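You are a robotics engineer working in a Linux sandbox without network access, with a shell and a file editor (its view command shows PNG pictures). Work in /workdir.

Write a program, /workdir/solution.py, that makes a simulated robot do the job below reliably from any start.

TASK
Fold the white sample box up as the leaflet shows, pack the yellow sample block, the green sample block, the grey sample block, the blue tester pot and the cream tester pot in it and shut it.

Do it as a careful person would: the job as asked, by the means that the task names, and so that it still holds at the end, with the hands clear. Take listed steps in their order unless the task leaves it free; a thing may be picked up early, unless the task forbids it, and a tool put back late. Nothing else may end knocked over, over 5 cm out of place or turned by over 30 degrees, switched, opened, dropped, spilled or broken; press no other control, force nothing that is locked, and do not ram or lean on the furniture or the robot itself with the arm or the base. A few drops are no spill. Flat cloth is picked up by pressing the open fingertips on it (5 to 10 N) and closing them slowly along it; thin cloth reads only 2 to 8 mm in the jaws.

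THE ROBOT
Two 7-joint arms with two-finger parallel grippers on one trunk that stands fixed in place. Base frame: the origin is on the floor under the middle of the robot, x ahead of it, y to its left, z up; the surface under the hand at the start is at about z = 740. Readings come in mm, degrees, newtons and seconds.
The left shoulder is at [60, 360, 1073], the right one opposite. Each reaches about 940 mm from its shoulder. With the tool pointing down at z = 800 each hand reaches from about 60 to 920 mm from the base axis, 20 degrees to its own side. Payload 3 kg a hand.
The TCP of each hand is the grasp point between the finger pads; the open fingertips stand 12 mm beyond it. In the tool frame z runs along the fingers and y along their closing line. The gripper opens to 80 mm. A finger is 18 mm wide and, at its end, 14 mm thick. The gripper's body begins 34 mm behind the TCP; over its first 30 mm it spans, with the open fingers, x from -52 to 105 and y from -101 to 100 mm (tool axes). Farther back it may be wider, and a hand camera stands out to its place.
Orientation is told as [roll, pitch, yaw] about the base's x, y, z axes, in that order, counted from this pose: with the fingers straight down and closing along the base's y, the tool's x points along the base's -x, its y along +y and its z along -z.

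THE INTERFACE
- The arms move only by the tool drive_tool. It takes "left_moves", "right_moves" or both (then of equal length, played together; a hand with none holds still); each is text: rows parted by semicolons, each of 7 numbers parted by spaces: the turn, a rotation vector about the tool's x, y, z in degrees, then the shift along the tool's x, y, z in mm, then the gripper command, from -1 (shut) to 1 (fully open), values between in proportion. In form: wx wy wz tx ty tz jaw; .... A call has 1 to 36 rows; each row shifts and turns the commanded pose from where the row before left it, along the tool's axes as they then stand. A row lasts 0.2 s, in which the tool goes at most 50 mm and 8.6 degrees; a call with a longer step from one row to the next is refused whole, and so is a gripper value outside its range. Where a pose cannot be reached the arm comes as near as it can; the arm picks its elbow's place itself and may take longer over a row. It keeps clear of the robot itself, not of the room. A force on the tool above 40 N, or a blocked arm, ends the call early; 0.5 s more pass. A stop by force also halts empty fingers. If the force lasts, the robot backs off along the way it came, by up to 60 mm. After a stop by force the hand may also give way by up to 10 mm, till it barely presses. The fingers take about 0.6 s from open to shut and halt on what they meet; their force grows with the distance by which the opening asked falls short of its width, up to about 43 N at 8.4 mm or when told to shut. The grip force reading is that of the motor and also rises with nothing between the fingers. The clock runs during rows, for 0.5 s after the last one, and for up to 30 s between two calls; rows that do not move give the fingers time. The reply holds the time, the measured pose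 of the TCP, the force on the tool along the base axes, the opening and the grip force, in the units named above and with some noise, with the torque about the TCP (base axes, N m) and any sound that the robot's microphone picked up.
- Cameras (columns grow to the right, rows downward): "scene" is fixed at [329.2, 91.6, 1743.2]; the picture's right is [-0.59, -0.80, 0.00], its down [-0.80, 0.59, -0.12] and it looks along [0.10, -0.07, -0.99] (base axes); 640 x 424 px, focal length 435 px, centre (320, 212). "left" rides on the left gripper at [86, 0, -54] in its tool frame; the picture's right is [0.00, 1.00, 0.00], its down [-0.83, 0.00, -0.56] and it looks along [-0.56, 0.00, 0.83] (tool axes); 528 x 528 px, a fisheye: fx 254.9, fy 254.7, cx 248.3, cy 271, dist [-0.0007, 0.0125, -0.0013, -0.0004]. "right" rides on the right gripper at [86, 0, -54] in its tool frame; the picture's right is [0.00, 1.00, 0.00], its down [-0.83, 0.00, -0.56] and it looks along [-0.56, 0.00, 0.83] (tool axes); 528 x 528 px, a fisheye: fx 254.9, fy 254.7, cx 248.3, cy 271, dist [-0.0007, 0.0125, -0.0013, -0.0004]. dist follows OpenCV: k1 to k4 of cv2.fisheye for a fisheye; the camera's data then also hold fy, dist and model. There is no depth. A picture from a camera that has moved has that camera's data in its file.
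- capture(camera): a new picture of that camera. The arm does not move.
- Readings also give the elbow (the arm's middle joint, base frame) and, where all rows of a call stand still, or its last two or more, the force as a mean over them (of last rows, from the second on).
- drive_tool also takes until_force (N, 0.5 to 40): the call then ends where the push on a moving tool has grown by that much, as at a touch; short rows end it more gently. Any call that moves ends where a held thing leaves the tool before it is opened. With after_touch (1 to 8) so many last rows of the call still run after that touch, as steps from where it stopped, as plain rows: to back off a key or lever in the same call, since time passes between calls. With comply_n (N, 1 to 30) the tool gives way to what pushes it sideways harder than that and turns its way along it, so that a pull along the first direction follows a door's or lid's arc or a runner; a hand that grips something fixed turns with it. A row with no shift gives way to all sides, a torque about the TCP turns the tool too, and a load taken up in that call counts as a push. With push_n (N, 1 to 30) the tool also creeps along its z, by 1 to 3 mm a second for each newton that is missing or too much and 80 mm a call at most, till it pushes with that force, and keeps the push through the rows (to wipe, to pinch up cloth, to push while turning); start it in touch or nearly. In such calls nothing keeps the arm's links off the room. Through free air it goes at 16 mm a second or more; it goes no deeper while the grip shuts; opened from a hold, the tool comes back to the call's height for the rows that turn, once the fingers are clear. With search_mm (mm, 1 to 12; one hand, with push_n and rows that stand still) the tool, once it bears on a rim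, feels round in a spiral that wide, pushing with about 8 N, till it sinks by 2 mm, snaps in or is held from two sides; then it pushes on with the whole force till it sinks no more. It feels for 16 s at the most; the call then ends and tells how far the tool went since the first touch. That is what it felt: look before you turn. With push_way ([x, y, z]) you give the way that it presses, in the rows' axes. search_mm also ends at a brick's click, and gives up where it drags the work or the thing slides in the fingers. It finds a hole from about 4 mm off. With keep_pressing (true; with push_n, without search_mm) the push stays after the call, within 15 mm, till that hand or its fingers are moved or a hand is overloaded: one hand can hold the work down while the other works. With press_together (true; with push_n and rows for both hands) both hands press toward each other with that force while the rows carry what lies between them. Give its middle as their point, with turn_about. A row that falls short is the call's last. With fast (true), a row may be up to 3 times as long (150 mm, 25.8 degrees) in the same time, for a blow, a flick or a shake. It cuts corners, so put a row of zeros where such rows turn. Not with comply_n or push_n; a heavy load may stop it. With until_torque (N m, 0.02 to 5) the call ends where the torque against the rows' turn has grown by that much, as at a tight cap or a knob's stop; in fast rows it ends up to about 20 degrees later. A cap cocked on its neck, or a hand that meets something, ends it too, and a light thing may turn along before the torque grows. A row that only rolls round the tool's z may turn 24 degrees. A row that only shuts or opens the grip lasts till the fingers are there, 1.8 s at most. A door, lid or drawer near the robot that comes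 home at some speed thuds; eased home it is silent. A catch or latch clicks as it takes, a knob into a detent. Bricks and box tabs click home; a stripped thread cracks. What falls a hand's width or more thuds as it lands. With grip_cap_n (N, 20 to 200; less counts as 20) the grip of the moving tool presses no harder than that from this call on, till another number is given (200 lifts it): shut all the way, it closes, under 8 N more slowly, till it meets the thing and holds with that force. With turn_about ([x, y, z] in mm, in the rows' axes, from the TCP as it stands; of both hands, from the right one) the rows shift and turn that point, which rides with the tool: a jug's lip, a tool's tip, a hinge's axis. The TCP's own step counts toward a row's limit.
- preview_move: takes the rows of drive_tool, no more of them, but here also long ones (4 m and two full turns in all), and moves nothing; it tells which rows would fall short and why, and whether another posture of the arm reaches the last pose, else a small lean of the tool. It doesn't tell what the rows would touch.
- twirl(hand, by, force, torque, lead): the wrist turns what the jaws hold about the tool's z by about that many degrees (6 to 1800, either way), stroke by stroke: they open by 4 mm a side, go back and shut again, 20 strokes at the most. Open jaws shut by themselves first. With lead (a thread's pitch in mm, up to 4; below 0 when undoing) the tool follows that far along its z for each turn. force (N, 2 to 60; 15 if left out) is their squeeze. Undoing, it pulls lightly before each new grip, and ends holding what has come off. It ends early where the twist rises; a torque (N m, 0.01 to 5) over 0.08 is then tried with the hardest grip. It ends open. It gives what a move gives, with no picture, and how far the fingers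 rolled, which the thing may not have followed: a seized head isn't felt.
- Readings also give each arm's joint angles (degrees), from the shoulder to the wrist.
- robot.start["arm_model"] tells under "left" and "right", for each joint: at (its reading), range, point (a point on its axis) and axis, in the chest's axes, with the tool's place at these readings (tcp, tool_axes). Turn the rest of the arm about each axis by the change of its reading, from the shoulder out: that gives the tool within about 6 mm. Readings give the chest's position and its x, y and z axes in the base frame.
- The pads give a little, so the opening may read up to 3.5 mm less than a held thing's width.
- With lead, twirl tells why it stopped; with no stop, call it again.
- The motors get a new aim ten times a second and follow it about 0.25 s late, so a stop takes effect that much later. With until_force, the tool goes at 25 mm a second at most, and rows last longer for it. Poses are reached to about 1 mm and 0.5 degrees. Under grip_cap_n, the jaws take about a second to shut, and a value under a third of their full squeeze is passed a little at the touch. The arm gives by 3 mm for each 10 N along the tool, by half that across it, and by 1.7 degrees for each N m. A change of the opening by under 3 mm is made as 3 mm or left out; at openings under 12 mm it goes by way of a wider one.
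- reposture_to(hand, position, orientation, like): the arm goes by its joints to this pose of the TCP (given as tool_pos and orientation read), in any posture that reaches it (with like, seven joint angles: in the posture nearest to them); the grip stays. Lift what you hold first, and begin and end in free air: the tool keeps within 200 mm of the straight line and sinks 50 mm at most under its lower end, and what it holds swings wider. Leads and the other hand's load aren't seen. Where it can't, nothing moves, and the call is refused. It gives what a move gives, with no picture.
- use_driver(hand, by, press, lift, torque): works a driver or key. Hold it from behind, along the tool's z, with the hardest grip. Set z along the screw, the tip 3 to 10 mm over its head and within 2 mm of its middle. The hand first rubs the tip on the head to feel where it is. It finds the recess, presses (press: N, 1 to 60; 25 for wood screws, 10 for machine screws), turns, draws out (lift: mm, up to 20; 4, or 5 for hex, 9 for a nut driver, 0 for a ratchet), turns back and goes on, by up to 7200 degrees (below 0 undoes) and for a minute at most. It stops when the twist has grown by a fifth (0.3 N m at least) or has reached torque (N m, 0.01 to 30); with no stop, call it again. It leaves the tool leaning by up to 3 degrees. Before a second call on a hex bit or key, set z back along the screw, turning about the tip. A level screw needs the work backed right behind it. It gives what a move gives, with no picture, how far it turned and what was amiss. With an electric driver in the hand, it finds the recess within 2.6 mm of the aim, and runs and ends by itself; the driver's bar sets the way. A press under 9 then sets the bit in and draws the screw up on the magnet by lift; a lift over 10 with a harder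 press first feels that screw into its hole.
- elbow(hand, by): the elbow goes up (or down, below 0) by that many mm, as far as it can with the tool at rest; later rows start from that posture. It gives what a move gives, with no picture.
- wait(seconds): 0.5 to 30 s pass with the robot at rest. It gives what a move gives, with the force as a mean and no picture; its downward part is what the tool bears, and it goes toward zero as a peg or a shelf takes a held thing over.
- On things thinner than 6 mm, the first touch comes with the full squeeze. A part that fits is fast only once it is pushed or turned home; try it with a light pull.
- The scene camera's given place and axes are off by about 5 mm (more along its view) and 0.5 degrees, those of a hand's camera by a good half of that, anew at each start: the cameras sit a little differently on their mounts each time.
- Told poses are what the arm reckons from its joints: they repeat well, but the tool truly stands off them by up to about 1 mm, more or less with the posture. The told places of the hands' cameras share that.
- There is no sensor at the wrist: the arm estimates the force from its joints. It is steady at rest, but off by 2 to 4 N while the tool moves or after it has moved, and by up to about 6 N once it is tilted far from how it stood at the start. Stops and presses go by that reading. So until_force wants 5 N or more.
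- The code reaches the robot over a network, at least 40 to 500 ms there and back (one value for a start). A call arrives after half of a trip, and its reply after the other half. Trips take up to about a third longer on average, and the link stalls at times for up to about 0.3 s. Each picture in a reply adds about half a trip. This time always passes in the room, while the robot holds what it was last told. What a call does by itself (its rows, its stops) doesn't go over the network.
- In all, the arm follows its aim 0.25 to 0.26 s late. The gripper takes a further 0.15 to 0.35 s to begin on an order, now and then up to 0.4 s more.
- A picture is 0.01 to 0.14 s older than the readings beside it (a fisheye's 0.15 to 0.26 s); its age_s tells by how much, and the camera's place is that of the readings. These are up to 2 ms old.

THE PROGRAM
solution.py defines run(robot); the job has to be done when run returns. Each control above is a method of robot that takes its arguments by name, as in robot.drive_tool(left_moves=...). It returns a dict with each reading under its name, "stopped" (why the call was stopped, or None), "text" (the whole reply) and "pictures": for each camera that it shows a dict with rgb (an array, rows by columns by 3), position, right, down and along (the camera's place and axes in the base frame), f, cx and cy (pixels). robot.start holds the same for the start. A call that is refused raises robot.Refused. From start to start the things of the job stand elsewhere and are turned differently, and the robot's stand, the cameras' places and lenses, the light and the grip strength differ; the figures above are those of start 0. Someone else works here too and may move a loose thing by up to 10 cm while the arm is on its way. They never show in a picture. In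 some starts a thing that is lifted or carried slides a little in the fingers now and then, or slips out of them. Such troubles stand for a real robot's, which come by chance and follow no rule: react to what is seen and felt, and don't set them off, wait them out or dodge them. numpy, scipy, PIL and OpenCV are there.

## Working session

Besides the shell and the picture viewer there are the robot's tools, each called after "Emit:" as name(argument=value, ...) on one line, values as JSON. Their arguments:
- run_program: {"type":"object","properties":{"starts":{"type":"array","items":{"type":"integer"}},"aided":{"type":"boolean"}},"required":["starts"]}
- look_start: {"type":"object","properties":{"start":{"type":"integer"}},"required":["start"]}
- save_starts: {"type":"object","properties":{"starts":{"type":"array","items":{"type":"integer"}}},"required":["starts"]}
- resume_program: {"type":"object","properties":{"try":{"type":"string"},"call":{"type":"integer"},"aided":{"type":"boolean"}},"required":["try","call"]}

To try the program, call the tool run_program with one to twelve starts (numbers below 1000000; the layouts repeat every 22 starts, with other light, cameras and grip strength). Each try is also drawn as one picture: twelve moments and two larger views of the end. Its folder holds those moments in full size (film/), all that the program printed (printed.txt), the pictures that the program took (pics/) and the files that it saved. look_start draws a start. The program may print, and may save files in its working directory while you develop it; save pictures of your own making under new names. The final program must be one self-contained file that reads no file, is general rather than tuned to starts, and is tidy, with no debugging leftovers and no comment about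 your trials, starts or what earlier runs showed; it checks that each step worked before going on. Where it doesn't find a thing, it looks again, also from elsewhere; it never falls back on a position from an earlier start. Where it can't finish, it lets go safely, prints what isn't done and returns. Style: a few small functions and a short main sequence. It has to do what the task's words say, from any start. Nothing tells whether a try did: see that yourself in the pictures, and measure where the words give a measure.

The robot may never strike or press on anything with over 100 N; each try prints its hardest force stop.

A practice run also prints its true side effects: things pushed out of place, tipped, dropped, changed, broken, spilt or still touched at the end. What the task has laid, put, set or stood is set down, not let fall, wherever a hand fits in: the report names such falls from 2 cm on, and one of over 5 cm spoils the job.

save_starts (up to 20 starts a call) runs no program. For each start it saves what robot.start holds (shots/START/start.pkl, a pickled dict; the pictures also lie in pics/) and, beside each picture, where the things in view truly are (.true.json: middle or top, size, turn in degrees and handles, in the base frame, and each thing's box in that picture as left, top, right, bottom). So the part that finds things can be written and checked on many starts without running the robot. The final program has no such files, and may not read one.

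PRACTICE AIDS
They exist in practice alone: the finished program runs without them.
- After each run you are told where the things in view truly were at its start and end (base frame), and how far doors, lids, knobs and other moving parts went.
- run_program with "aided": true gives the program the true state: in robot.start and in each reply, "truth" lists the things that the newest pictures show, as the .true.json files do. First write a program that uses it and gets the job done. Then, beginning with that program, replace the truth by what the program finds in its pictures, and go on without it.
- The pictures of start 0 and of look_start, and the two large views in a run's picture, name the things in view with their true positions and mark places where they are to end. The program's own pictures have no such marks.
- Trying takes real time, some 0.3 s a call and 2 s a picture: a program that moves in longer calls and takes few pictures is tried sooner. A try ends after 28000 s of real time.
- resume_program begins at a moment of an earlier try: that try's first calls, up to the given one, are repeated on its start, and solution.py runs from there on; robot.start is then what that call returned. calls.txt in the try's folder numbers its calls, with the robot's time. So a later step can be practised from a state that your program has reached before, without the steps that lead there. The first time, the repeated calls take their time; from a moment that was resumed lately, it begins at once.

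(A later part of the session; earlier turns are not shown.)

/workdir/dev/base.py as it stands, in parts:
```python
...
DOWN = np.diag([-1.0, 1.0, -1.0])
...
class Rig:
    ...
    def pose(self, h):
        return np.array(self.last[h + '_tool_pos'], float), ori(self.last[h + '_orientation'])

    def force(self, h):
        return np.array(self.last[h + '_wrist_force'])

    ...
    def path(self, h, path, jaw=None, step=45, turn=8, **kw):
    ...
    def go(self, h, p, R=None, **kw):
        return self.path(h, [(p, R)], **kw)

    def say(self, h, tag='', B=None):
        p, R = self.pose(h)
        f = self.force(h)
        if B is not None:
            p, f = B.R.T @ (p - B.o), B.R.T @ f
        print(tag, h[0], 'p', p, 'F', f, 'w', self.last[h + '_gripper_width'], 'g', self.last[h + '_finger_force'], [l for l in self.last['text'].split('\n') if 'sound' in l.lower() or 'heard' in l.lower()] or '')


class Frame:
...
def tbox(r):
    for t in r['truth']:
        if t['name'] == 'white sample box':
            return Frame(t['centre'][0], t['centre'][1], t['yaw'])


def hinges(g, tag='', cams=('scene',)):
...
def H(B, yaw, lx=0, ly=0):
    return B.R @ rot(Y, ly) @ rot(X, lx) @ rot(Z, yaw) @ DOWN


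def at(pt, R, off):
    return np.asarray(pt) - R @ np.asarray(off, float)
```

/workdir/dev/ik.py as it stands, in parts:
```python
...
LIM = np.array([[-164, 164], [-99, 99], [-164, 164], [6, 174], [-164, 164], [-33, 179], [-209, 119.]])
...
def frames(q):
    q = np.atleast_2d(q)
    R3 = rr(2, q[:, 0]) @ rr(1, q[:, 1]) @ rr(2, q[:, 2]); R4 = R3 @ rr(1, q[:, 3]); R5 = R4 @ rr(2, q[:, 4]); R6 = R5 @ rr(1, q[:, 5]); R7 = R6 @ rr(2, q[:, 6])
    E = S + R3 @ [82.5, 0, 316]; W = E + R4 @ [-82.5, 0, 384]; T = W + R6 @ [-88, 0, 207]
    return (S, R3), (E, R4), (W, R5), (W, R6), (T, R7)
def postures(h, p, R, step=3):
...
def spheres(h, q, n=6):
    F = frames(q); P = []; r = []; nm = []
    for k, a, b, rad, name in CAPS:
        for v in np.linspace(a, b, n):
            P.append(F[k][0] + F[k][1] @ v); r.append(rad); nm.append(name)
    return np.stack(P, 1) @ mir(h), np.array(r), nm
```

```bash
cd /workdir; cat dev/t6.py; cat runs/012_start4/printed.txt | cut -c1-200; ls runs/012_start4
```

```text
def run(robot):
    g = Rig(robot)
    B = tbox(robot.start)
    RL = H(B, -90, -15)
    g.go('left', B(0, 200, 150), RL, jaw=80)
    R = H(B, 90, 18, -2.5)
    g.go('right', B(-100, -120, 150), R, jaw=80)
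    g.go('left', B(0, 92, 25), RL)
    g.go('left', B(0, 92, 10), until_force=6, step=2); g.say('left', 'touch', B)
    g.path('left', [g.cmd['left']] * 5, push_n=25, keep_pressing=True); g.say('left', 'press', B)
    sgn = np.sign((R @ Y) @ B.R[:, 0])
    off = (9, -sgn * 40, 12)
    y = -5
    g.go('right', at(B(-135, y, 10), R, off), R)
    g.go('right', at(B(-135, y, -3), R, off), until_force=5, step=2); g.say('right', 'table', B)
    z0 = (g.pose('right')[0] + R @ off)[2] - 740
    print('z0', z0)
    g.go('right', at(B(-123, y, z0), R, off), step=4); g.say('right', 'preload', B); g.say('left', '', B)
    def arc(a, r=41.5):
        a = np.radians(a)
        return at(B(-81.5 - r * np.cos(a), y, z0 + r * np.sin(a)), R, off), R
    for a0, a1 in ((0, 30), (30, 60)):
        g.path('right', [arc(a) for a in np.linspace(a0, a1, 5)[1:]]); g.say('right', 'a %s' % a1, B); g.say('left', '', B)
        hinges(g, 'a %s' % a1, ('left',))
    g.go('right', at(B(-135, y, 40), R, off)); hinges(g, 'release', ('left',))
    R = H(B, 90, 18, -20)
    g.go('right', at(B(-135, y, 12), R, off), R)
    for x, z in ((-110, 25), (-83, 34), (-73, 34), (-63, 30), (-53, 22)):
        g.go('right', at(B(x, y, z), R, off), step=8); g.say('right', 'x %s' % x, B); hinges(g, 'push', ('left',))
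        g.go('right', at(B(-125, y, 20), R, off), step=8); hinges(g, 'release', ('left',))
    robot.wait(seconds=20); hinges(g, 'later', ('left', 'scene'))
touch l p [ 0.3 92.3 17.1] F [ 0.  -0.9  1.3] w 80.1 g 0.1 
press l p [ 0.4 92.  16.7] F [-3.7  4.6 23.7] w 80.1 g 0.1 
table r p [-96.6   0.2  16.7] F [-0.7 -1.1  1.6] w 80.1 g 0.0 
z0 0.7749027426247039
preload r p [-86.5  -0.7  16. ] F [-9.4 -0.2  3.6] w 80.1 g 0.1 
 l p [ 1.3 91.1 16.6] F [-2.3  2.6 24.4] w 80.1 g 0.0 
a 30 r p [-83.1  -0.5  35.1] F [-12.9  -3.2  -2.2] w 80.1 g 0.5 
 l p [ 3.  91.  16.5] F [ 1.4  1.1 23. ] w 80.1 g 0.0 
a 30 BOX ([431.0, 5.0, 751.0], -1.0, 7) bw=7 ls=12 lbe=6 rbe=6
  >> right hand out of reach, approached as far as the arm can: row 2 (row 2: the arm would meet the other arm; short by 5.0 mm and 0.0 degrees)
a 60 r p [-81.4  -0.7  38.6] F [-13.8  -2.7  -1.6] w 80.1 g 0.3 
 l p [ 3.5 90.6 16.4] F [ 2.2  1.3 25.6] w 79.8 g 0.0 
a 60 BOX ([432.0, 5.0, 752.0], -1.0, 7) bw=7 ls=15 lbe=6 rbe=7
release BOX ([432.0, 4.0, 742.0], -1.0, 0) lbe=1
x -110 r p [-90.1   0.2  40.5] F [-0.9 -1.2  0. ] w 80.1 g 0.0 
push BOX ([432.0, 4.0, 742.0], -1.0, 0) lbe=1
release BOX ([432.0, 4.0, 742.0], -1.0, 0) lbe=1
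x -83 r p [-62.9   0.   49.4] F [-0.3 -0.3  0.2] w 80.1 g 0.1 
push BOX ([432.0, 4.0, 742.0], -1.0, 0) lbe=1
release BOX ([432.0, 4.0, 742.0], -1.0, 0) lbe=1
x -73 r p [-52.4  -0.5  50.1] F [-1.7 -0.2  0.2] w 80.1 g 0.1 
push BOX ([432.0, 4.0, 742.0], -1.0, 0) lbe=1
release BOX ([431.0, 4.0, 742.0], -1.0, 0) lbe=1
x -63 r p [-43.   -0.7  44.8] F [-0.8  0.5  1. ] w 80.1 g 0.0 
push BOX ([431.0, 4.0, 742.0], -1.0, 0) lbe=1
release BOX ([431.0, 4.0, 742.0], -1.0, 0) lbe=1
x -53 r p [-33.3   0.1  37.1] F [-3.4 -1.   2.6] w 80.1 g 0.0 
push BOX ([431.0, 4.0, 742.0], -1.0, 0) lbe=1
release BOX ([431.0, 4.0, 742.0], -2.0, 0) lbe=1
later BOX ([431.0, 4.0, 742.0], -2.0, 0) lbe=1
calls.txt
film
film.png
pics
printed.txt
solution.py
```

```bash
cd /workdir; cat >> dev/base.py <<'E'


def pick_posture(h, p, R, ey):
    Q = postures(h, np.array(p, float), R)
    E = frames(Q)[1][0]
    margin = np.minimum(Q - LIM[:, 0], LIM[:, 1] - Q).min(1)
    return Q[np.argmin(np.abs(E[:, 1] + ey) + 1000 * (E[:, 2] < 1100) + 1000 * (Q[:, 5] < 5) + 1000 * (np.abs(Q[:, 4]) > 120) + 20 * np.maximum(0, 12 - margin))]


def repo(g, h, p, R, ey=400):
    q = pick_posture(h, p, R, ey)
    g.last = g.robot.reposture_to(hand=h, position=list(map(float, p)), orientation=Rot.from_matrix(R @ DOWN).as_euler('xyz', degrees=True).tolist(), like=q.tolist())
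    g.cmd[h] = np.array(p, float), R
    g.cmd[h] = g.pose(h)


def armgap(g):
    A, ra, na = spheres('left', np.array(g.last['left_joint angles'])); Bq, rb, nb = spheres('right', np.array(g.last['right_joint angles']))
    return round((np.linalg.norm(A[0][:, None] - Bq[0][None], axis=2) - ra[:, None] - rb[None]).min())
E
cat > dev/t8.py <<'E'
def run(robot):
    g = Rig(robot)
    B = tbox(robot.start)
    RL = H(B, -90, -15)
    R = H(B, 90, 18, 2.5)
    repo(g, 'left', B(10, 120, 200), RL, 450)
    repo(g, 'right', B(100, -100, 200), R, 450)
    g.go('left', B(10, 66, 25), RL, jaw=80)
    g.go('left', B(10, 66, 10), until_force=6, step=2); g.say('left', 'touch', B)
    g.path('left', [g.cmd['left']] * 5, push_n=25, keep_pressing=True); g.say('left', 'press', B)
    off = (9, -40, 12)
    y = -35
    g.go('right', at(B(135, y, 10), R, off), R)
    g.go('right', at(B(135, y, -3), R, off), until_force=5, step=2); g.say('right', 'table', B)
    z0 = (g.pose('right')[0] + R @ off)[2] - 740
    print('z0', z0, armgap(g))
    g.go('right', at(B(123.5, y, z0), R, off), step=4); g.say('right', 'preload', B); g.say('left', '', B)
    def arc(a, r=42):
        a = np.radians(a)
        return at(B(81.5 + r * np.cos(a), y, z0 + r * np.sin(a)), R, off), R
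    for a0, a1 in ((0, 20), (20, 40), (40, 60), (60, 80)):
        g.path('right', [arc(a) for a in np.linspace(a0, a1, 4)[1:]]); g.say('right', 'a %s' % a1, B); g.say('left', armgap(g), B)
        hinges(g, 'a %s' % a1, ('left', 'right'))
    g.go('right', at(B(95, y, 60), R, off)); hinges(g, 'release', ('left', 'right'))
    robot.wait(seconds=20); hinges(g, 'later', ('left', 'scene'))
E
cat dev/base.py dev/ik.py dev/t8.py > solution.py
```

```text
(no output)
```

Emit:
run_program(starts=[4], aided=true)

```text
start 4: the program ran to its end; ended at 49 s after 26 calls; force stops 0; side effects: sample box is still touched; picture: runs/014_start4/film.png
truly, at the start (base frame, mm): white sample box middle [427.0, 6.0, 742.0], turned -2.0 degrees; yellow sample block middle [610.0, 242.0, 749.0], turned 153.0 degrees; white sample box inside top [427.0, 8.0, 743.0], turned -2.0 degrees; green sample block middle [634.0, 125.0, 749.0], turned -52.0 degrees; grey sample block middle [612.0, -97.0, 749.0], turned 76.0 degrees; blue tester pot middle [544.0, -192.0, 749.0], turned -110.0 degrees; cream tester pot middle [615.0, -207.0, 749.0], turned 18.0 degrees; white sample box right lid wing middle [531.0, 210.0, 741.0], turned to 0.0 degrees (shut 90.0, open 0.0); white sample box lid middle [435.0, 211.0, 741.0], turned to 0.1 degrees (shut 90.0, open 0.0); white sample box right back ear middle [536.0, 106.0, 742.0], turned to -0.0 degrees (shut 90.0, open 0.0); white sample box lid flap middle [440.0, 306.0, 741.0], turned to -0.0 degrees (shut 90.0, open 0.0); white sample box back wall middle [431.0, 111.0, 742.0], turned to -0.1 degrees (shut 90.0, open 0.0); white sample box left lid wing middle [341.0, 218.0, 741.0], turned to 0.0 degrees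 (shut 90.0, open 0.0); white sample box left back ear middle [326.0, 115.0, 742.0], turned to -0.0 degrees (shut 90.0, open 0.0); white sample box right side middle [532.0, 1.0, 742.0], turned to -0.0 degrees (shut 90.0, open 0.0); white sample box right front ear middle [527.0, -106.0, 742.0], turned to 0.0 degrees (shut 90.0, open 0.0)
truly, at the end (base frame, mm): white sample box middle [427.0, 3.0, 741.0], turned -3.0 degrees; yellow sample block middle [610.0, 242.0, 749.0], turned 153.0 degrees; white sample box inside top [427.0, 4.0, 743.0], turned -3.0 degrees; green sample block middle [634.0, 125.0, 749.0], turned -52.0 degrees; grey sample block middle [612.0, -97.0, 749.0], turned 76.0 degrees; blue tester pot middle [544.0, -192.0, 749.0], turned -110.0 degrees; cream tester pot middle [615.0, -207.0, 749.0], turned 18.0 degrees; white sample box back wall middle [432.0, 108.0, 742.0], turned to 0.1 degrees (shut 90.0, open 0.0); white sample box right side middle [532.0, -2.0, 742.0], turned to 0.0 degrees (shut 90.0, open 0.0); white sample box right back ear middle [537.0, 102.0, 742.0], turned to 0.0 degrees (shut 90.0, open 0.0); white sample box right front ear middle [527.0, -110.0, 742.0], turned to 0.0 degrees (shut 90.0, open 0.0); white sample box front wall middle [422.0, -102.0, 742.0], turned to 0.1 degrees (shut 90.0, open 0.0); white sample box left back ear middle [328.0, 112.0, 742.0], turned to 0.3 degrees (shut 90.0, open 0.0); white sample box left side middle [322.0, 8.0, 742.0], turned to 0.0 degrees (shut 90.0, open 0.0); white sample box lid middle [437.0, 208.0, 742.0], turned to -0.1 degrees (shut 90.0, open 0.0); white sample box wall top middle [421.0, -129.0, 742.0], turned to -0.0 degrees (shut 90.0, open 0.0)
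truly, parts that move: white sample box right lid wing turns from 90 (shut) to 0 (open) degrees: 0 at the start, 0 to 0 on the way, 0 at the end; white sample box lid turns from 90 (shut) to 0 (open) degrees: 0.1 at the start, -0.1 to 0.1 on the way, -0.1 at the end; white sample box right back ear turns from 90 (shut) to 0 (open) degrees: -0 at the start, -0 to -0 on the way, 0 at the end; white sample box lid flap turns from 90 (shut) to 0 (open) degrees: -0 at the start, -0 to -0 on the way, -0 at the end; white sample box back wall turns from 90 (shut) to 0 (open) degrees: -0.1 at the start, -0.1 to 0.1 on the way, 0.1 at the end; white sample box left lid wing turns from 90 (shut) to 0 (open) degrees: 0 at the start, 0 to 0 on the way, 0 at the end; white sample box left back ear turns from 90 (shut) to 0 (open) degrees: -0 at the start, -0 to 0.3 on the way, 0.3 at the end; white sample box right side turns from 90 (shut) to 0 (open) degrees: -0 at the start, -0 to 0.2 on the way, 0 at the end
touch l p [10.2 66.7 17. ] F [0.4 0.2 2.4] w 80.1 g 0.1 
press l p [10.6 65.8 16.7] F [-1.2  6.2 21.3] w 79.8 g 0.1 
table r p [ 94.9 -29.4  16.7] F [ 0.7 -0.1  2.2] w 80.1 g 0.0 
z0 0.7749027426247039 100
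preload r p [ 87.8 -31.9  16.8] F [8.8 2.4 3.1] w 80.1 g 0.4 
 l p [10.5 64.5 16.6] F [-1.   4.1 24.3] w 79.8 g 0.2 
a 20 r p [ 81.6 -31.   30.6] F [-0.1 -3.5 -0.7] w 80.1 g 0.0 
95 l p [10.2 64.3 16.6] F [-0.6  3.2 23.4] w 79.8 g 0.0 
a 20 BOX ([426.0, 4.0, 741.0], -3.0, 0) 
a 40 r p [ 74.3 -30.9  43.6] F [ 0.8 -1.5  0.5] w 80.1 g 0.0 
93 l p [10.3 64.1 16.6] F [-0.3  2.9 23.2] w 79.8 g 0.0 
a 40 BOX ([426.0, 3.0, 741.0], -3.0, 0) 
a 60 r p [ 63.9 -30.5  53. ] F [ 1.2 -0.2  0.3] w 80.1 g 0.1 
91 l p [10.4 64.  16.6] F [-0.5  3.3 23.8] w 79.8 g 0.1 
a 60 BOX ([426.0, 3.0, 741.0], -3.0, 0) 
a 80 r p [ 49.9 -30.1  57.8] F [ 1.5 -1.6  1.2] w 80.1 g 0.1 
87 l p [10.5 64.  16.6] F [-0.5  1.8 23.4] w 79.8 g 0.1 
a 80 BOX ([426.0, 3.0, 741.0], -3.0, 0) 
release BOX ([427.0, 3.0, 741.0], -3.0, 0) 
later BOX ([427.0, 3.0, 741.0], -3.0, 0)
```

```bash
cd /workdir; cat > dev/t9.py <<'E'
def run(robot):
    g = Rig(robot)
    B = tbox(robot.start)
    RL = H(B, -90, -15)
    repo(g, 'left', B(0, 120, 200), RL, 450)
    repo(g, 'right', B(100, -100, 200), H(B, 90), 450)
    g.go('left', B(-10, 60, 25), RL, jaw=80)
    g.go('left', B(-10, 60, 10), until_force=6, step=2)
    g.path('left', [g.cmd['left']] * 5, push_n=28, keep_pressing=True); g.say('left', 'press', B)
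    y = -30
    V = [('back', 90, 0, 0, 0, (0, 14, 12)), ('back', 90, 0, 3, 0, (0, 14, 12)), ('back', 90, 0, -3, 0, (0, 14, 12)), ('back', 90, 15, 0, 0, (9, 14, 12)),
         ('pad', 90, 0, 2.5, 80, (0, -40, 12)), ('pad', 90, 18, 2.5, 80, (9, -40, 12)), ('side', 0, 0, 0, 0, (9, 0, 12)), ('side', 0, 0, -3, 0, (9, 0, 12)), ('side', 0, 0, 3, 0, (9, 0, 12))]
    for name, yaw, lx, ly, jaw, off in V:
        R = H(B, yaw, lx, ly)
        if yaw == 0: R = H(B, 180, lx, ly); off = (-9, 0, 12)
        g.go('right', at(B(140, y, 25), R, off), R, jaw=jaw)
        g.go('right', at(B(135, y, 5), R, off), R)
        g.go('right', at(B(135, y, -3), R, off), until_force=5, step=2)
        z0 = (g.pose('right')[0] + R @ off)[2] - 740
        f0 = g.force('right')
        g.go('right', at(B(122, y, z0 - 1.5), R, off), step=4); f1 = g.force('right')
        def arc(a, r=40.5):
            a = np.radians(a)
            return at(B(81.5 + r * np.cos(a), y, z0 + 46 * np.sin(a)), R, off), R
        g.path('right', [arc(a) for a in (2, 5, 9, 13)]); f2 = g.force('right')
        hinges(g, '%s lx%d ly%.1f z0 %.1f f %s %s %s gap %d' % (name, lx, ly, z0, f0, f1, f2, armgap(g)), ('left', 'right'))
        g.go('right', at(B(140, y, 15), R, off))
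E
cat dev/base.py dev/ik.py dev/t9.py > solution.py
```

```text
(no output)
```

Emit:
run_program(starts=[4], aided=true)

```text
start 4: the program ran to its end; ended at 92 s after 77 calls; force stops 0; side effects: sample box is still touched; picture: runs/015_start4/film.png
truly, at the start (base frame, mm): white sample box middle [427.0, 6.0, 742.0], turned -2.0 degrees; yellow sample block middle [610.0, 242.0, 749.0], turned 153.0 degrees; white sample box inside top [427.0, 8.0, 743.0], turned -2.0 degrees; green sample block middle [634.0, 125.0, 749.0], turned -52.0 degrees; grey sample block middle [612.0, -97.0, 749.0], turned 76.0 degrees; blue tester pot middle [544.0, -192.0, 749.0], turned -110.0 degrees; cream tester pot middle [615.0, -207.0, 749.0], turned 18.0 degrees; white sample box right lid wing middle [531.0, 210.0, 741.0], turned to 0.0 degrees (shut 90.0, open 0.0); white sample box lid middle [435.0, 211.0, 741.0], turned to 0.1 degrees (shut 90.0, open 0.0); white sample box right back ear middle [536.0, 106.0, 742.0], turned to -0.0 degrees (shut 90.0, open 0.0); white sample box lid flap middle [440.0, 306.0, 741.0], turned to -0.0 degrees (shut 90.0, open 0.0); white sample box back wall middle [431.0, 111.0, 742.0], turned to -0.1 degrees (shut 90.0, open 0.0); white sample box left lid wing middle [341.0, 218.0, 741.0], turned to 0.0 degrees (shut 90.0, open 0.0); white sample box left back ear middle [326.0, 115.0, 742.0], turned to -0.0 degrees (shut 90.0, open 0.0); white sample box right side middle [532.0, 1.0, 742.0], turned to -0.0 degrees (shut 90.0, open 0.0); white sample box right front ear middle [527.0, -106.0, 742.0], turned to 0.0 degrees (shut 90.0, open 0.0)
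truly, at the end (base frame, mm): white sample box middle [426.0, 1.0, 741.0], turned -4.0 degrees; yellow sample block middle [610.0, 242.0, 749.0], turned 153.0 degrees; white sample box inside top [426.0, 2.0, 743.0], turned -4.0 degrees; green sample block middle [634.0, 125.0, 749.0], turned -52.0 degrees; grey sample block middle [612.0, -97.0, 749.0], turned 76.0 degrees; blue tester pot middle [544.0, -192.0, 749.0], turned -110.0 degrees; cream tester pot middle [615.0, -207.0, 749.0], turned 18.0 degrees; white sample box back wall middle [432.0, 106.0, 742.0], turned to 0.0 degrees (shut 90.0, open 0.0); white sample box right side middle [531.0, -6.0, 742.0], turned to 1.3 degrees (shut 90.0, open 0.0); white sample box right front ear middle [524.0, -113.0, 742.0], turned to 0.0 degrees (shut 90.0, open 0.0); white sample box left back ear middle [328.0, 112.0, 742.0], turned to 0.0 degrees (shut 90.0, open 0.0); white sample box left side middle [321.0, 7.0, 742.0], turned to 0.0 degrees (shut 90.0, open 0.0); white sample box right back ear middle [537.0, 99.0, 742.0], turned to 0.0 degrees (shut 90.0, open 0.0); white sample box lid middle [439.0, 206.0, 742.0], turned to -0.0 degrees (shut 90.0, open 0.0); white sample box front wall middle [419.0, -104.0, 742.0], turned to 0.0 degrees (shut 90.0, open 0.0); white sample box left lid wing middle [344.0, 215.0, 742.0], turned to 0.0 degrees (shut 90.0, open 0.0)
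truly, parts that move: white sample box right lid wing turns from 90 (shut) to 0 (open) degrees: 0 at the start, 0 to 0 on the way, -0 at the end; white sample box lid turns from 90 (shut) to 0 (open) degrees: 0.1 at the start, -0 to 0.1 on the way, -0 at the end; white sample box right back ear turns from 90 (shut) to 0 (open) degrees: -0 at the start, -0 to -0 on the way, 0 at the end; white sample box lid flap turns from 90 (shut) to 0 (open) degrees: -0 at the start, -0 to -0 on the way, -0 at the end; white sample box back wall turns from 90 (shut) to 0 (open) degrees: -0.1 at the start, -0.1 to 0 on the way, 0 at the end; white sample box left lid wing turns from 90 (shut) to 0 (open) degrees: 0 at the start, 0 to 0 on the way, 0 at the end; white sample box left back ear turns from 90 (shut) to 0 (open) degrees: -0 at the start, -0 to -0 on the way, 0 at the end; white sample box right side turns from 90 (shut) to 0 (open) degrees: -0 at the start, -0 to 12.8 on the way, 1.3 at the end
press l p [-9.  59.9 16.5] F [-3.8  7.5 26.5] w 80.1 g 0.0 
back lx0 ly0.0 z0 0.2 f [ 0.2 -1.2  2.4] [11.7 -1.7  2.3] [ 9.9 -4.9 -3.6] gap 100 BOX ([426.0, 4.0, 741.0], -3.0, 0) rs=12
back lx0 ly3.0 z0 1.8 f [ 0.5 -1.2  2. ] [11.1  0.3  4. ] [ 9.  -2.8 -4.2] gap 104 BOX ([426.0, 3.0, 741.0], -3.0, 0) rs=12
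back lx0 ly-3.0 z0 0.2 f [ 0.2 -1.7  3.2] [11.1  0.1  3.3] [ 9.9 -0.9 -2.3] gap 93 BOX ([426.0, 2.0, 741.0], -4.0, 0) rs=12
back lx15 ly0.0 z0 0.3 f [ 0.3 -1.2  0.6] [ 9.9 -0.8  4.2] [ 8.4  0.5 -1.1] gap 118 BOX ([426.0, 2.0, 741.0], -3.0, 0) rs=12
pad lx0 ly2.5 z0 0.7 f [ 1.2 -2.1  1. ] [11.6  0.8  1. ] [11.7  0.6 -4.3] gap 65 BOX ([425.0, 1.0, 741.0], -4.0, 0) rs=13
pad lx18 ly2.5 z0 0.6 f [ 0.4 -0.8  0.8] [ 9.4 -1.3  2.9] [10.  -1.7 -2.7] gap 93 BOX ([425.0, 1.0, 741.0], -4.0, 0) rs=12
side lx0 ly0.0 z0 0.2 f [-0.7 -2.2  2.2] [13.2 -0.8  3.3] [ 0.7 -1.4 -0.5] gap 92 BOX ([425.0, 1.0, 741.0], -4.0, 0) rs=1
side lx0 ly-3.0 z0 0.2 f [ 0.7 -1.4  1.2] [14.  -1.5  2.9] [ 0.9 -2.3 -1. ] gap 86 BOX ([425.0, 1.0, 741.0], -4.0, 0) 
side lx0 ly3.0 z0 1.3 f [ 0.  -1.6  2. ] [10.3 -0.8  2.2] [ 0.7 -0.3  0.3] gap 97 BOX ([426.0, 1.0, 741.0], -4.0, 0) rs=1
```

```bash
cd /workdir
cat > dev/t10.py <<'E'
def run(robot):
    g = Rig(robot)
    B = tbox(robot.start)
    RL = H(B, -90, -5)
    R = H(B, 90, 15)
    repo(g, 'left', B(0, 120, 200), RL, 450)
    repo(g, 'right', B(100, -100, 200), R, 450)
    g.go('left', B(-30, 55, 25), RL, jaw=70)
    g.go('left', B(-30, 55, 10), until_force=6, step=2)
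    g.path('left', [g.cmd['left']] * 5, push_n=30, keep_pressing=True); g.say('left', 'press', B)
    y = -25
    off = (9, 14, 12)
    g.go('right', at(B(140, y, 25), R, off), R, jaw=0)
    g.go('right', at(B(135, y, 5), R, off), R)
    g.go('right', at(B(135, y, -3), R, off), until_force=5, step=2)
    z0 = (g.pose('right')[0] + R @ off)[2] - 740
    g.go('right', at(B(120, y, z0 - 1.5), R, off), step=4); g.say('right', 'pre', B)
    def arc(a, r=38.5):
        a = np.radians(a)
        return at(B(81.5 + r * np.cos(a), y, z0 + (r + 7 * np.cos(a)) * np.sin(a)), R, off), R
    for A in ((2, 5, 9, 13), (17, 21, 25), (29, 33, 37), (41, 45, 50), (54, 58, 62), (66, 70, 75)):
        g.path('right', [arc(a) for a in A]); f = B.R.T @ g.force('right'); a = np.radians(A[-1])
        hinges(g, 'a %s rad %.1f tan %.1f gap %d' % (A[-1], f[0] * np.cos(a) + f[2] * np.sin(a), f[0] * np.sin(a) - f[2] * np.cos(a), armgap(g)), ('left', 'right'))
    g.go('right', at(B(100, y, 65), R, off)); hinges(g, 'release', ('left', 'right'))
    robot.wait(seconds=20); hinges(g, 'later', ('left', 'right'))
    g.go('left', B(-30, 55, 100)); g.go('left', B(-30, 250, 150))
    def pin(th, r=39):
        return B(81.5 + r * np.cos(np.radians(th)), 0, 1.5 + r * np.sin(np.radians(th))), H(B, 90, 0, 90 - th)
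    g.go('right', *pin(60, 80), jaw=40)
    T = hinges(g, 'before', ('left', 'right'))
    if 'white sample box' in T: B = tbox({'truth': T.values()})
    g.go('right', *pin(60), step=10); g.say('right', 'in', B)
    g.path('right', [g.cmd['right']] * 4, jaw=6); g.say('right', 'fork', B); hinges(g, 'fork', ('left', 'right'))
    t0 = 60
    for t in (90, 105, 115, 123):
        g.path('right', [pin(a) for a in np.linspace(t0, t, 8)[1:]]); g.say('right', 'th %d' % t, B); hinges(g, 'th %d' % t, ('left', 'right'))
        g.path('right', [g.cmd['right']] * 4, jaw=70); hinges(g, ' open', ('left', 'right'))
        g.path('right', [pin(t - 20)]); g.path('right', [g.cmd['right']] * 4, jaw=6 if t < 110 else 0); t0 = t - 20
    g.path('right', [g.cmd['right']] * 4, jaw=70)
    g.go('right', g.cmd['right'][0] + 80 * Z); robot.wait(seconds=20); hinges(g, 'later', ('left', 'right'))
E
cat dev/base.py dev/ik.py dev/t10.py > solution.py
```

```text
(no output)
```

Emit:
run_program(starts=[4], aided=true)

```text
start 4: the program ran to its end; ended at 125 s after 79 calls; force stops 0; side effects: none; picture: runs/016_start4/film.png
truly, at the start (base frame, mm): white sample box middle [427.0, 6.0, 742.0], turned -2.0 degrees; yellow sample block middle [610.0, 242.0, 749.0], turned 153.0 degrees; white sample box inside top [427.0, 8.0, 743.0], turned -2.0 degrees; green sample block middle [634.0, 125.0, 749.0], turned -52.0 degrees; grey sample block middle [612.0, -97.0, 749.0], turned 76.0 degrees; blue tester pot middle [544.0, -192.0, 749.0], turned -110.0 degrees; cream tester pot middle [615.0, -207.0, 749.0], turned 18.0 degrees; white sample box right lid wing middle [531.0, 210.0, 741.0], turned to 0.0 degrees (shut 90.0, open 0.0); white sample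 box lid middle [435.0, 211.0, 741.0], turned to 0.1 degrees (shut 90.0, open 0.0); white sample box right back ear middle [536.0, 106.0, 742.0], turned to -0.0 degrees (shut 90.0, open 0.0); white sample box lid flap middle [440.0, 306.0, 741.0], turned to -0.0 degrees (shut 90.0, open 0.0); white sample box back wall middle [431.0, 111.0, 742.0], turned to -0.1 degrees (shut 90.0, open 0.0); white sample box left lid wing middle [341.0, 218.0, 741.0], turned to 0.0 degrees (shut 90.0, open 0.0); white sample box left back ear middle [326.0, 115.0, 742.0], turned to -0.0 degrees (shut 90.0, open 0.0); white sample box right side middle [532.0, 1.0, 742.0], turned to -0.0 degrees (shut 90.0, open 0.0); white sample box right front ear middle [527.0, -106.0, 742.0], turned to 0.0 degrees (shut 90.0, open 0.0)
truly, at the end (base frame, mm): white sample box middle [385.0, 10.0, 742.0], turned -6.0 degrees; yellow sample block middle [610.0, 242.0, 749.0], turned 153.0 degrees; white sample box inside top [386.0, 12.0, 743.0], turned -6.0 degrees; green sample block middle [634.0, 125.0, 749.0], turned -52.0 degrees; grey sample block middle [612.0, -97.0, 749.0], turned 76.0 degrees; blue tester pot middle [544.0, -192.0, 749.0], turned -110.0 degrees; cream tester pot middle [615.0, -207.0, 749.0], turned 18.0 degrees; white sample box right side middle [486.0, -2.0, 754.0], turned to 31.1 degrees (shut 90.0, open 0.0); white sample box lid middle [408.0, 214.0, 741.0], turned to 0.0 degrees (shut 90.0, open 0.0); white sample box right back ear middle [498.0, 102.0, 754.0], turned to 0.0 degrees (shut 90.0, open 0.0); white sample box lid flap middle [419.0, 309.0, 742.0], turned to 0.0 degrees (shut 90.0, open 0.0); white sample box right front ear middle [474.0, -108.0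, 754.0], turned to 0.0 degrees (shut 90.0, open 0.0); white sample box left lid wing middle [314.0, 228.0, 742.0], turned to 0.0 degrees (shut 90.0, open 0.0); white sample box right lid wing middle [503.0, 206.0, 742.0], turned to 0.0 degrees (shut 90.0, open 0.0); white sample box back wall middle [397.0, 115.0, 741.0], turned to -0.0 degrees (shut 90.0, open 0.0); white sample box front wall middle [373.0, -95.0, 742.0], turned to 0.0 degrees (shut 90.0, open 0.0)
truly, parts that move: white sample box right lid wing turns from 90 (shut) to 0 (open) degrees: 0 at the start, 0 to 0 on the way, 0 at the end; white sample box lid turns from 90 (shut) to 0 (open) degrees: 0.1 at the start, 0 to 0.1 on the way, 0 at the end; white sample box right back ear turns from 90 (shut) to 0 (open) degrees: -0 at the start, -0 to -0 on the way, 0 at the end; white sample box lid flap turns from 90 (shut) to 0 (open) degrees: -0 at the start, -0 to -0 on the way, 0 at the end; white sample box back wall turns from 90 (shut) to 0 (open) degrees: -0.1 at the start, -0.1 to -0 on the way, -0 at the end; white sample box left lid wing turns from 90 (shut) to 0 (open) degrees: 0 at the start, 0 to 0 on the way, 0 at the end; white sample box left back ear turns from 90 (shut) to 0 (open) degrees: -0 at the start, -0 to -0 on the way, 0 at the end; white sample box right side turns from 90 (shut) to 0 (open) degrees: -0 at the start, -0 to 70.9 on the way, 31.1 at the end
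press l p [-29.7  54.4  15.4] F [-5.1  5.2 28.7] w 69.9 g 0.1 
pre r p [139.7 -22.   14.2] F [12.6 -1.6  2.2] w 0.0 g 29.3 
a 13 rad 9.8 tan 4.2 gap 90 BOX ([426.0, 4.0, 741.0], -3.0, 0) rs=13
a 25 rad 8.7 tan 5.7 gap 90 BOX ([426.0, 4.0, 741.0], -3.0, 0) rs=24
a 37 rad 5.7 tan 5.4 gap 89 BOX ([425.0, 4.0, 741.0], -3.0, 0) rs=35
a 50 rad 8.1 tan 4.7 gap 89 BOX ([425.0, 4.0, 741.0], -3.0, 0) rs=47
a 62 rad 8.0 tan 5.5 gap 89 BOX ([425.0, 4.0, 741.0], -3.0, 0) rs=58
a 75 rad 7.9 tan 5.5 gap 89 BOX ([425.0, 4.0, 741.0], -3.0, 0) rs=71
release BOX ([426.0, 4.0, 741.0], -3.0, 0) rs=35
later BOX ([427.0, 3.0, 741.0], -3.0, 0) rs=35
before BOX ([426.0, 4.0, 742.0], -3.0, 0) rs=35
in r p [101.9  -0.3  35.1] F [ 2.9 -0.7  1.5] w 39.9 g 0.0 
fork r p [102.   -0.4  35.3] F [ 3.  -0.9  1.5] w 6.0 g 0.1 
fork BOX ([402.0, 8.0, 742.0], -5.0, 0) rs=31
th 90 r p [82.4  0.2 40.9] F [1.1 0.2 1.2] w 6.0 g 0.0 
th 90 BOX ([395.0, 9.0, 742.0], -6.0, 0) rs=31
 open BOX ([395.0, 9.0, 742.0], -6.0, 0) rs=31
th 105 r p [72.2 -0.3 39.7] F [ 3.  -1.   0.6] w 5.1 g 0.0 
th 105 BOX ([394.0, 9.0, 742.0], -6.0, 0) rs=31
 open BOX ([394.0, 9.0, 742.0], -6.0, 0) rs=31
th 115 r p [66.3 -0.9 36.8] F [ 0.7 -3.  -0.4] w 5.7 g 0.0 
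th 115 BOX ([394.0, 9.0, 742.0], -6.0, 0) rs=31
 open BOX ([394.0, 9.0, 742.0], -6.0, 0) rs=31
th 123 r p [61.   0.1 34.3] F [ 0.9 -1.9  1.1] w 0.0 g 29.7 
th 123 BOX ([394.0, 9.0, 742.0], -6.0, 0) rs=31
 open BOX ([389.0, 10.0, 741.0], -6.0, 0) rs=31
later BOX ([385.0, 10.0, 742.0], -6.0, 0) rs=31
```

```bash
cd /workdir; cut -c1-110 runs/016_start4/calls.txt | sed -n 26,38p
cat > dev/t11.py <<'E'
def run(robot):
    g = Rig(robot)
    g.jaw['right'] = 0
    B = Frame(426.5, 3.5, -3)
    R = H(B, 90, 15)
    y = -25
    off = (9, 14, 12)
    def P(x, z): return at(B(x, y, z), R, off), R
    def arc(a, r):
        a = np.radians(a)
        return P(81.5 + r * np.cos(a) + 1.5 * np.sin(a), 1.5 + r * np.sin(a) - 1.5 * np.cos(a))
    g.path('right', [P(135, 60), P(130, 12), P(121, 12)])
    g.path('right', [P(110, 22), P(100, 28), P(90, 32), P(83, 34)], step=6); g.say('right', '90', B); hinges(g, '90', ('left', 'right'))
    g.go('right', *P(120, 20)); hinges(g, ' rel', ('left', 'right'))
    for t in (105, 120, 135, 150, 165):
        g.path('right', [P(100, 28), P(83, 36)] + [arc(a, 37) for a in range(95, t + 1, 5)], step=8); g.say('right', t, B); hinges(g, t, ('left', 'right'))
        g.path('right', [arc(a, 37) for a in range(t, 89, -15)] + [P(115, 30)], step=15); hinges(g, ' rel', ('left', 'right'))
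E
cat dev/base.py dev/ik.py dev/t11.py > solution.py
```

```text
26 29.8 s capture
27 30.2 s capture
28 31.2 s drive_tool
29 31.4 s capture
30 31.8 s capture
31 52.6 s wait
32 52.9 s capture
33 53.2 s capture
34 54.5 s drive_tool
35 56.2 s drive_tool
36 57.9 s drive_tool
37 58.1 s capture
38 58.5 s capture
```

Emit:
resume_program(try="016_start4", call=33, aided=true)

```text
start 4: the program ran to its end; ended at 95 s after 37 calls; force stops 0; side effects: sample box is still touched; picture: runs/017_start4/film.png
truly, at the start (base frame, mm): white sample box middle [427.0, 6.0, 742.0], turned -2.0 degrees; yellow sample block middle [610.0, 242.0, 749.0], turned 153.0 degrees; white sample box inside top [427.0, 8.0, 743.0], turned -2.0 degrees; green sample block middle [634.0, 125.0, 749.0], turned -52.0 degrees; grey sample block middle [612.0, -97.0, 749.0], turned 76.0 degrees; blue tester pot middle [544.0, -192.0, 749.0], turned -110.0 degrees; cream tester pot middle [615.0, -207.0, 749.0], turned 18.0 degrees; white sample box right lid wing middle [531.0, 210.0, 741.0], turned to 0.0 degrees (shut 90.0, open 0.0); white sample box lid middle [435.0, 211.0, 741.0], turned to 0.1 degrees (shut 90.0, open 0.0); white sample box right back ear middle [536.0, 106.0, 742.0], turned to -0.0 degrees (shut 90.0, open 0.0); white sample box lid flap middle [440.0, 306.0, 741.0], turned to -0.0 degrees (shut 90.0, open 0.0); white sample box back wall middle [431.0, 111.0, 742.0], turned to -0.1 degrees (shut 90.0, open 0.0); white sample box left lid wing middle [341.0, 218.0, 741.0], turned to 0.0 degrees (shut 90.0, open 0.0); white sample box left back ear middle [326.0, 115.0, 742.0], turned to -0.0 degrees (shut 90.0, open 0.0); white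 sample box right side middle [532.0, 1.0, 742.0], turned to -0.0 degrees (shut 90.0, open 0.0); white sample box right front ear middle [527.0, -106.0, 742.0], turned to 0.0 degrees (shut 90.0, open 0.0)
truly, at the end (base frame, mm): white sample box middle [427.0, 3.0, 741.0], turned -3.0 degrees; yellow sample block middle [610.0, 242.0, 749.0], turned 153.0 degrees; white sample box inside top [427.0, 5.0, 743.0], turned -3.0 degrees; green sample block middle [634.0, 125.0, 749.0], turned -52.0 degrees; grey sample block middle [612.0, -97.0, 749.0], turned 76.0 degrees; blue tester pot middle [544.0, -192.0, 749.0], turned -110.0 degrees; white sample box right side middle [511.0, -1.0, 765.0], turned to 83.5 degrees (shut 90.0, open 0.0); white sample box back wall middle [432.0, 108.0, 742.0], turned to 0.0 degrees (shut 90.0, open 0.0); white sample box left back ear middle [327.0, 113.0, 742.0], turned to 0.0 degrees (shut 90.0, open 0.0); white sample box left side middle [322.0, 8.0, 742.0], turned to 0.0 degrees (shut 90.0, open 0.0); white sample box right front ear middle [513.0, -108.0, 764.0], turned to -16.1 degrees (shut 90.0, open 0.0); white sample box right back ear middle [524.0, 102.0, 764.0], turned to -16.1 degrees (shut 90.0, open 0.0); white sample box lid middle [437.0, 208.0, 742.0], turned to -0.0 degrees (shut 90.0, open 0.0); white sample box front wall middle [421.0, -102.0, 742.0], turned to -0.0 degrees (shut 90.0, open 0.0); white sample box left lid wing middle [343.0, 216.0, 742.0], turned to 0.0 degrees (shut 90.0, open 0.0); white sample box wall top middle [420.0, -129.0, 742.0], turned to -0.0 degrees (shut 90.0, open 0.0)
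truly, parts that move: white sample box right lid wing turns from 90 (shut) to 0 (open) degrees: 0 at the start, 0 to 0 on the way, 0 at the end; white sample box lid turns from 90 (shut) to 0 (open) degrees: 0.1 at the start, 0 to 0.1 on the way, -0 at the end; white sample box right back ear turns from 90 (shut) to 0 (open) degrees: -0 at the start, -30.5 to -0 on the way, -16.1 at the end; white sample box lid flap turns from 90 (shut) to 0 (open) degrees: -0 at the start, -0 to -0 on the way, -0 at the end; white sample box back wall turns from 90 (shut) to 0 (open) degrees: -0.1 at the start, -0.1 to -0 on the way, 0 at the end; white sample box left lid wing turns from 90 (shut) to 0 (open) degrees: 0 at the start, 0 to 0 on the way, 0 at the end; white sample box left back ear turns from 90 (shut) to 0 (open) degrees: -0 at the start, -0 to -0 on the way, 0 at the end; white sample box right side turns from 90 (shut) to 0 (open) degrees: -0 at the start, -0 to 147.9 on the way, 83.5 at the end
90 r p [ 97.5 -19.9  46.9] F [ 5.4 -0.3 -2.6] w 0.0 g 29.7 
90 BOX ([427.0, 3.0, 741.0], -3.0, 0) rs=89
 rel BOX ([427.0, 3.0, 741.0], -3.0, 0) rs=44
105 r p [ 88.3 -19.3  50.8] F [ 5.  -0.7 -1. ] w 0.0 g 29.5 
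105 BOX ([427.0, 3.0, 741.0], -3.0, 0) rs=102
 rel BOX ([427.0, 3.0, 741.0], -3.0, 0) rs=52
120 r p [ 79.9 -19.6  48.9] F [ 7.1 -0.8  1.5] w 0.0 g 29.5 
120 BOX ([427.0, 3.0, 741.0], -3.0, 0) rs=116
 rel BOX ([427.0, 3.0, 741.0], -3.0, 0) rs=61
135 r p [ 71.5 -19.6  43.9] F [ 5.  -1.6  4.3] w 0.0 g 29.0 
135 BOX ([427.0, 3.0, 741.0], -3.0, 0) rs=131
 rel BOX ([427.0, 3.0, 741.0], -3.0, 0) rs=70
150 r p [ 66.5 -19.2  39.6] F [ 6.7 -3.9  9.8] w 0.0 g 29.1 
150 BOX ([427.0, 3.0, 741.0], -3.0, 0) rs=140 rfe=-12 rbe=-12
 rel BOX ([427.0, 3.0, 741.0], -3.0, 0) rs=78 rfe=-1 rbe=-1
165 r p [ 63.  -19.3  34.4] F [ 5.7 -3.6 20.9] w 0.0 g 29.2 
165 BOX ([427.0, 3.0, 741.0], -3.0, 0) rs=148 rfe=-30 rbe=-30
 rel BOX ([427.0, 3.0, 741.0], -3.0, 0) rs=84 rfe=-16 rbe=-16
```

```bash
cd /workdir
cat > dev/fold.py <<'E'
from math import sin, cos, radians


def cs(a):
    return cos(radians(a)), sin(radians(a))


class Crease:
    """Finger poses in the upright plane across a crease."""
    def __init__(self, B, x, y, out, R):
        self.o, self.u, self.R = B(x, y, 0), B.R @ np.array([*out, 0.0]), R
        self.off = np.array([9 * np.sign(round(-R[2, 0], 3)), -14 * np.sign(R[:, 1] @ self.u), 12])

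    def at(self, u, z):
        return self.o + self.u * u + Z * z - self.R @ self.off, self.R

    def arc(self, a, r, back=0):
        c, s = cs(a)
        return self.at(r * c + back * s, 1.5 + r * s - back * c)

    def read(self, g, h):
        p, R = g.pose(h)
        d = p + R @ self.off - self.o
        return d @ self.u, d[2]


def hold(g, h, p, R, jaw, force=28, z=3):
    off = np.array([9 * np.sign(round(-R[2, 0], 3)), 0, 12])
    g.go(h, at(p + Z * 70, R, off), R, jaw=jaw)
    g.go(h, at(p + Z * (z + 6), R, off))
    g.go(h, at(p + Z * (z - 6), R, off), until_force=6, step=2)
    g.path(h, [g.cmd[h]] * 5, push_n=force, keep_pressing=True)


def rise(g, h, z=70):
    p, R = g.pose(h)
    g.cmd[h] = p, R
    g.go(h, [p[0], p[1], 752 + z])


def scoop(g, h, C, L, top=55, pre=7.5):
    g.path(h, [C.at(L + 8, 65), C.at(L + 8, 5)], jaw=0)
    g.go(h, *C.at(L + 8, -4), until_force=5, step=2)
    z0 = C.read(g, h)[1]
    g.go(h, *C.at(L - 8, z0 - .5), until_force=5, step=1.2)
    e = C.read(g, h)[0]
    g.go(h, *C.at(e - pre, z0 - 1.5), step=4)
    f = g.force(h) @ C.u
    def arc(a):
        c, s = cs(a)
        return C.at(e - L + (L - pre) * c, z0 + (L - pre + pre * c) * s)
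    A = np.degrees(np.cumsum([1.6, 2.4] + [3.3] * 60) / L)
    g.path(h, [arc(a) for a in A[A < top + 2]])
    c, s = cs(top)
    print('scoop z0 %.1f edge %.1f pre %.1f end %.1f' % (z0, e, f, g.force(h) @ (C.u * c + Z * s)))
    g.path(h, [C.at((L + 6) * c, (L + 6) * s), C.at(L + 8, (L + 6) * s)], step=10)


def overbend(g, h, C, L, rest, peak):
    c, s = cs(rest)
    low = min(15, L * s - 4)
    way = [C.at(L + 8, 65), C.at(L + 8, L * s - low)]
    g.path(h, way, jaw=0)
    way = [C.at(L * c + 2, L * s - low)] + [C.at((L - 3) * cs(a)[0] - 1, (L - 3) * cs(a)[1] - low * (1 - .3 * a / 90)) for a in range(rest + 5, 76, 10)]
    way += [C.arc(a, L - 10, 1.5) for a in [*range(90, peak, 8), peak]]
    g.path(h, way, step=8)
    print('over', g.force(h))
    g.path(h, [C.arc(a, L - 10, 1.5) for a in range(peak, 89, -20)] + [C.at(15, L + 15)], step=15)


def ear(g, h, B, sx, sy, R, peak):
    hinge = np.array([sx * 86.0, sy * 78.3])
    def P(a, z, r=35, extra=0):
        c, s = cs(a)
        e, n = np.array([-sx * s, sy * c]), np.array([-sx * c, -sy * s])
        q = hinge + r * e - n * (1.5 + 14 * abs(c) + 9 * abs(s) + extra)
        return B(*q, z + 12), R
    g.path(h, [P(0, 70, extra=20), P(0, 20, extra=20)])
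    g.path(h, [P(a, 20) for a in [*range(0, peak, 12), peak]], step=10)
    g.path(h, [P(a, 20) for a in range(peak - 20, 65, -20)] + [P(65, 70)], step=20)
E
cat > dev/t12.py <<'E'
def run(robot):
    g = Rig(robot)
    B = tbox(robot.start)
    F, K = 'right', 'left'
    RF, RK = H(B, 90, 15), H(B, -90, -5)
    repo(g, K, B(0, 120, 200), RK, 450)
    repo(g, F, B(100, -100, 200), RF, 450)
    hold(g, K, B(0, 55, 0), RK, 80)
    for s in (1, -1):
        scoop(g, F, Crease(B, s * 81.5, -25, (s, 0), RF), 47); rise(g, F)
        hinges(g, 'scooped gap %d' % armgap(g), ('left', 'scene'))
    rise(g, K)
    hold(g, K, B(0, 205, 0), H(B, -90, -10), 80)
    RF = H(B, 90)
    for s in (1, -1):
        overbend(g, F, Crease(B, s * 81.5, 55, (s, 0), RF), 47, 25, 140)
        hinges(g, 'over gap %d' % armgap(g), ('left', 'scene'))
    for sy in (-1, 1):
        for sx in (1, -1):
            ear(g, F, B, sx, sy, RF, 156)
            hinges(g, 'ear gap %d' % armgap(g), ('left', 'right'))
    g.go(F, B(0, -200, 150))
    hinges(g, 'end', ('left', 'right', 'scene'))
E
cat dev/base.py dev/ik.py dev/fold.py dev/t12.py > solution.py
```

```text
(no output)
```

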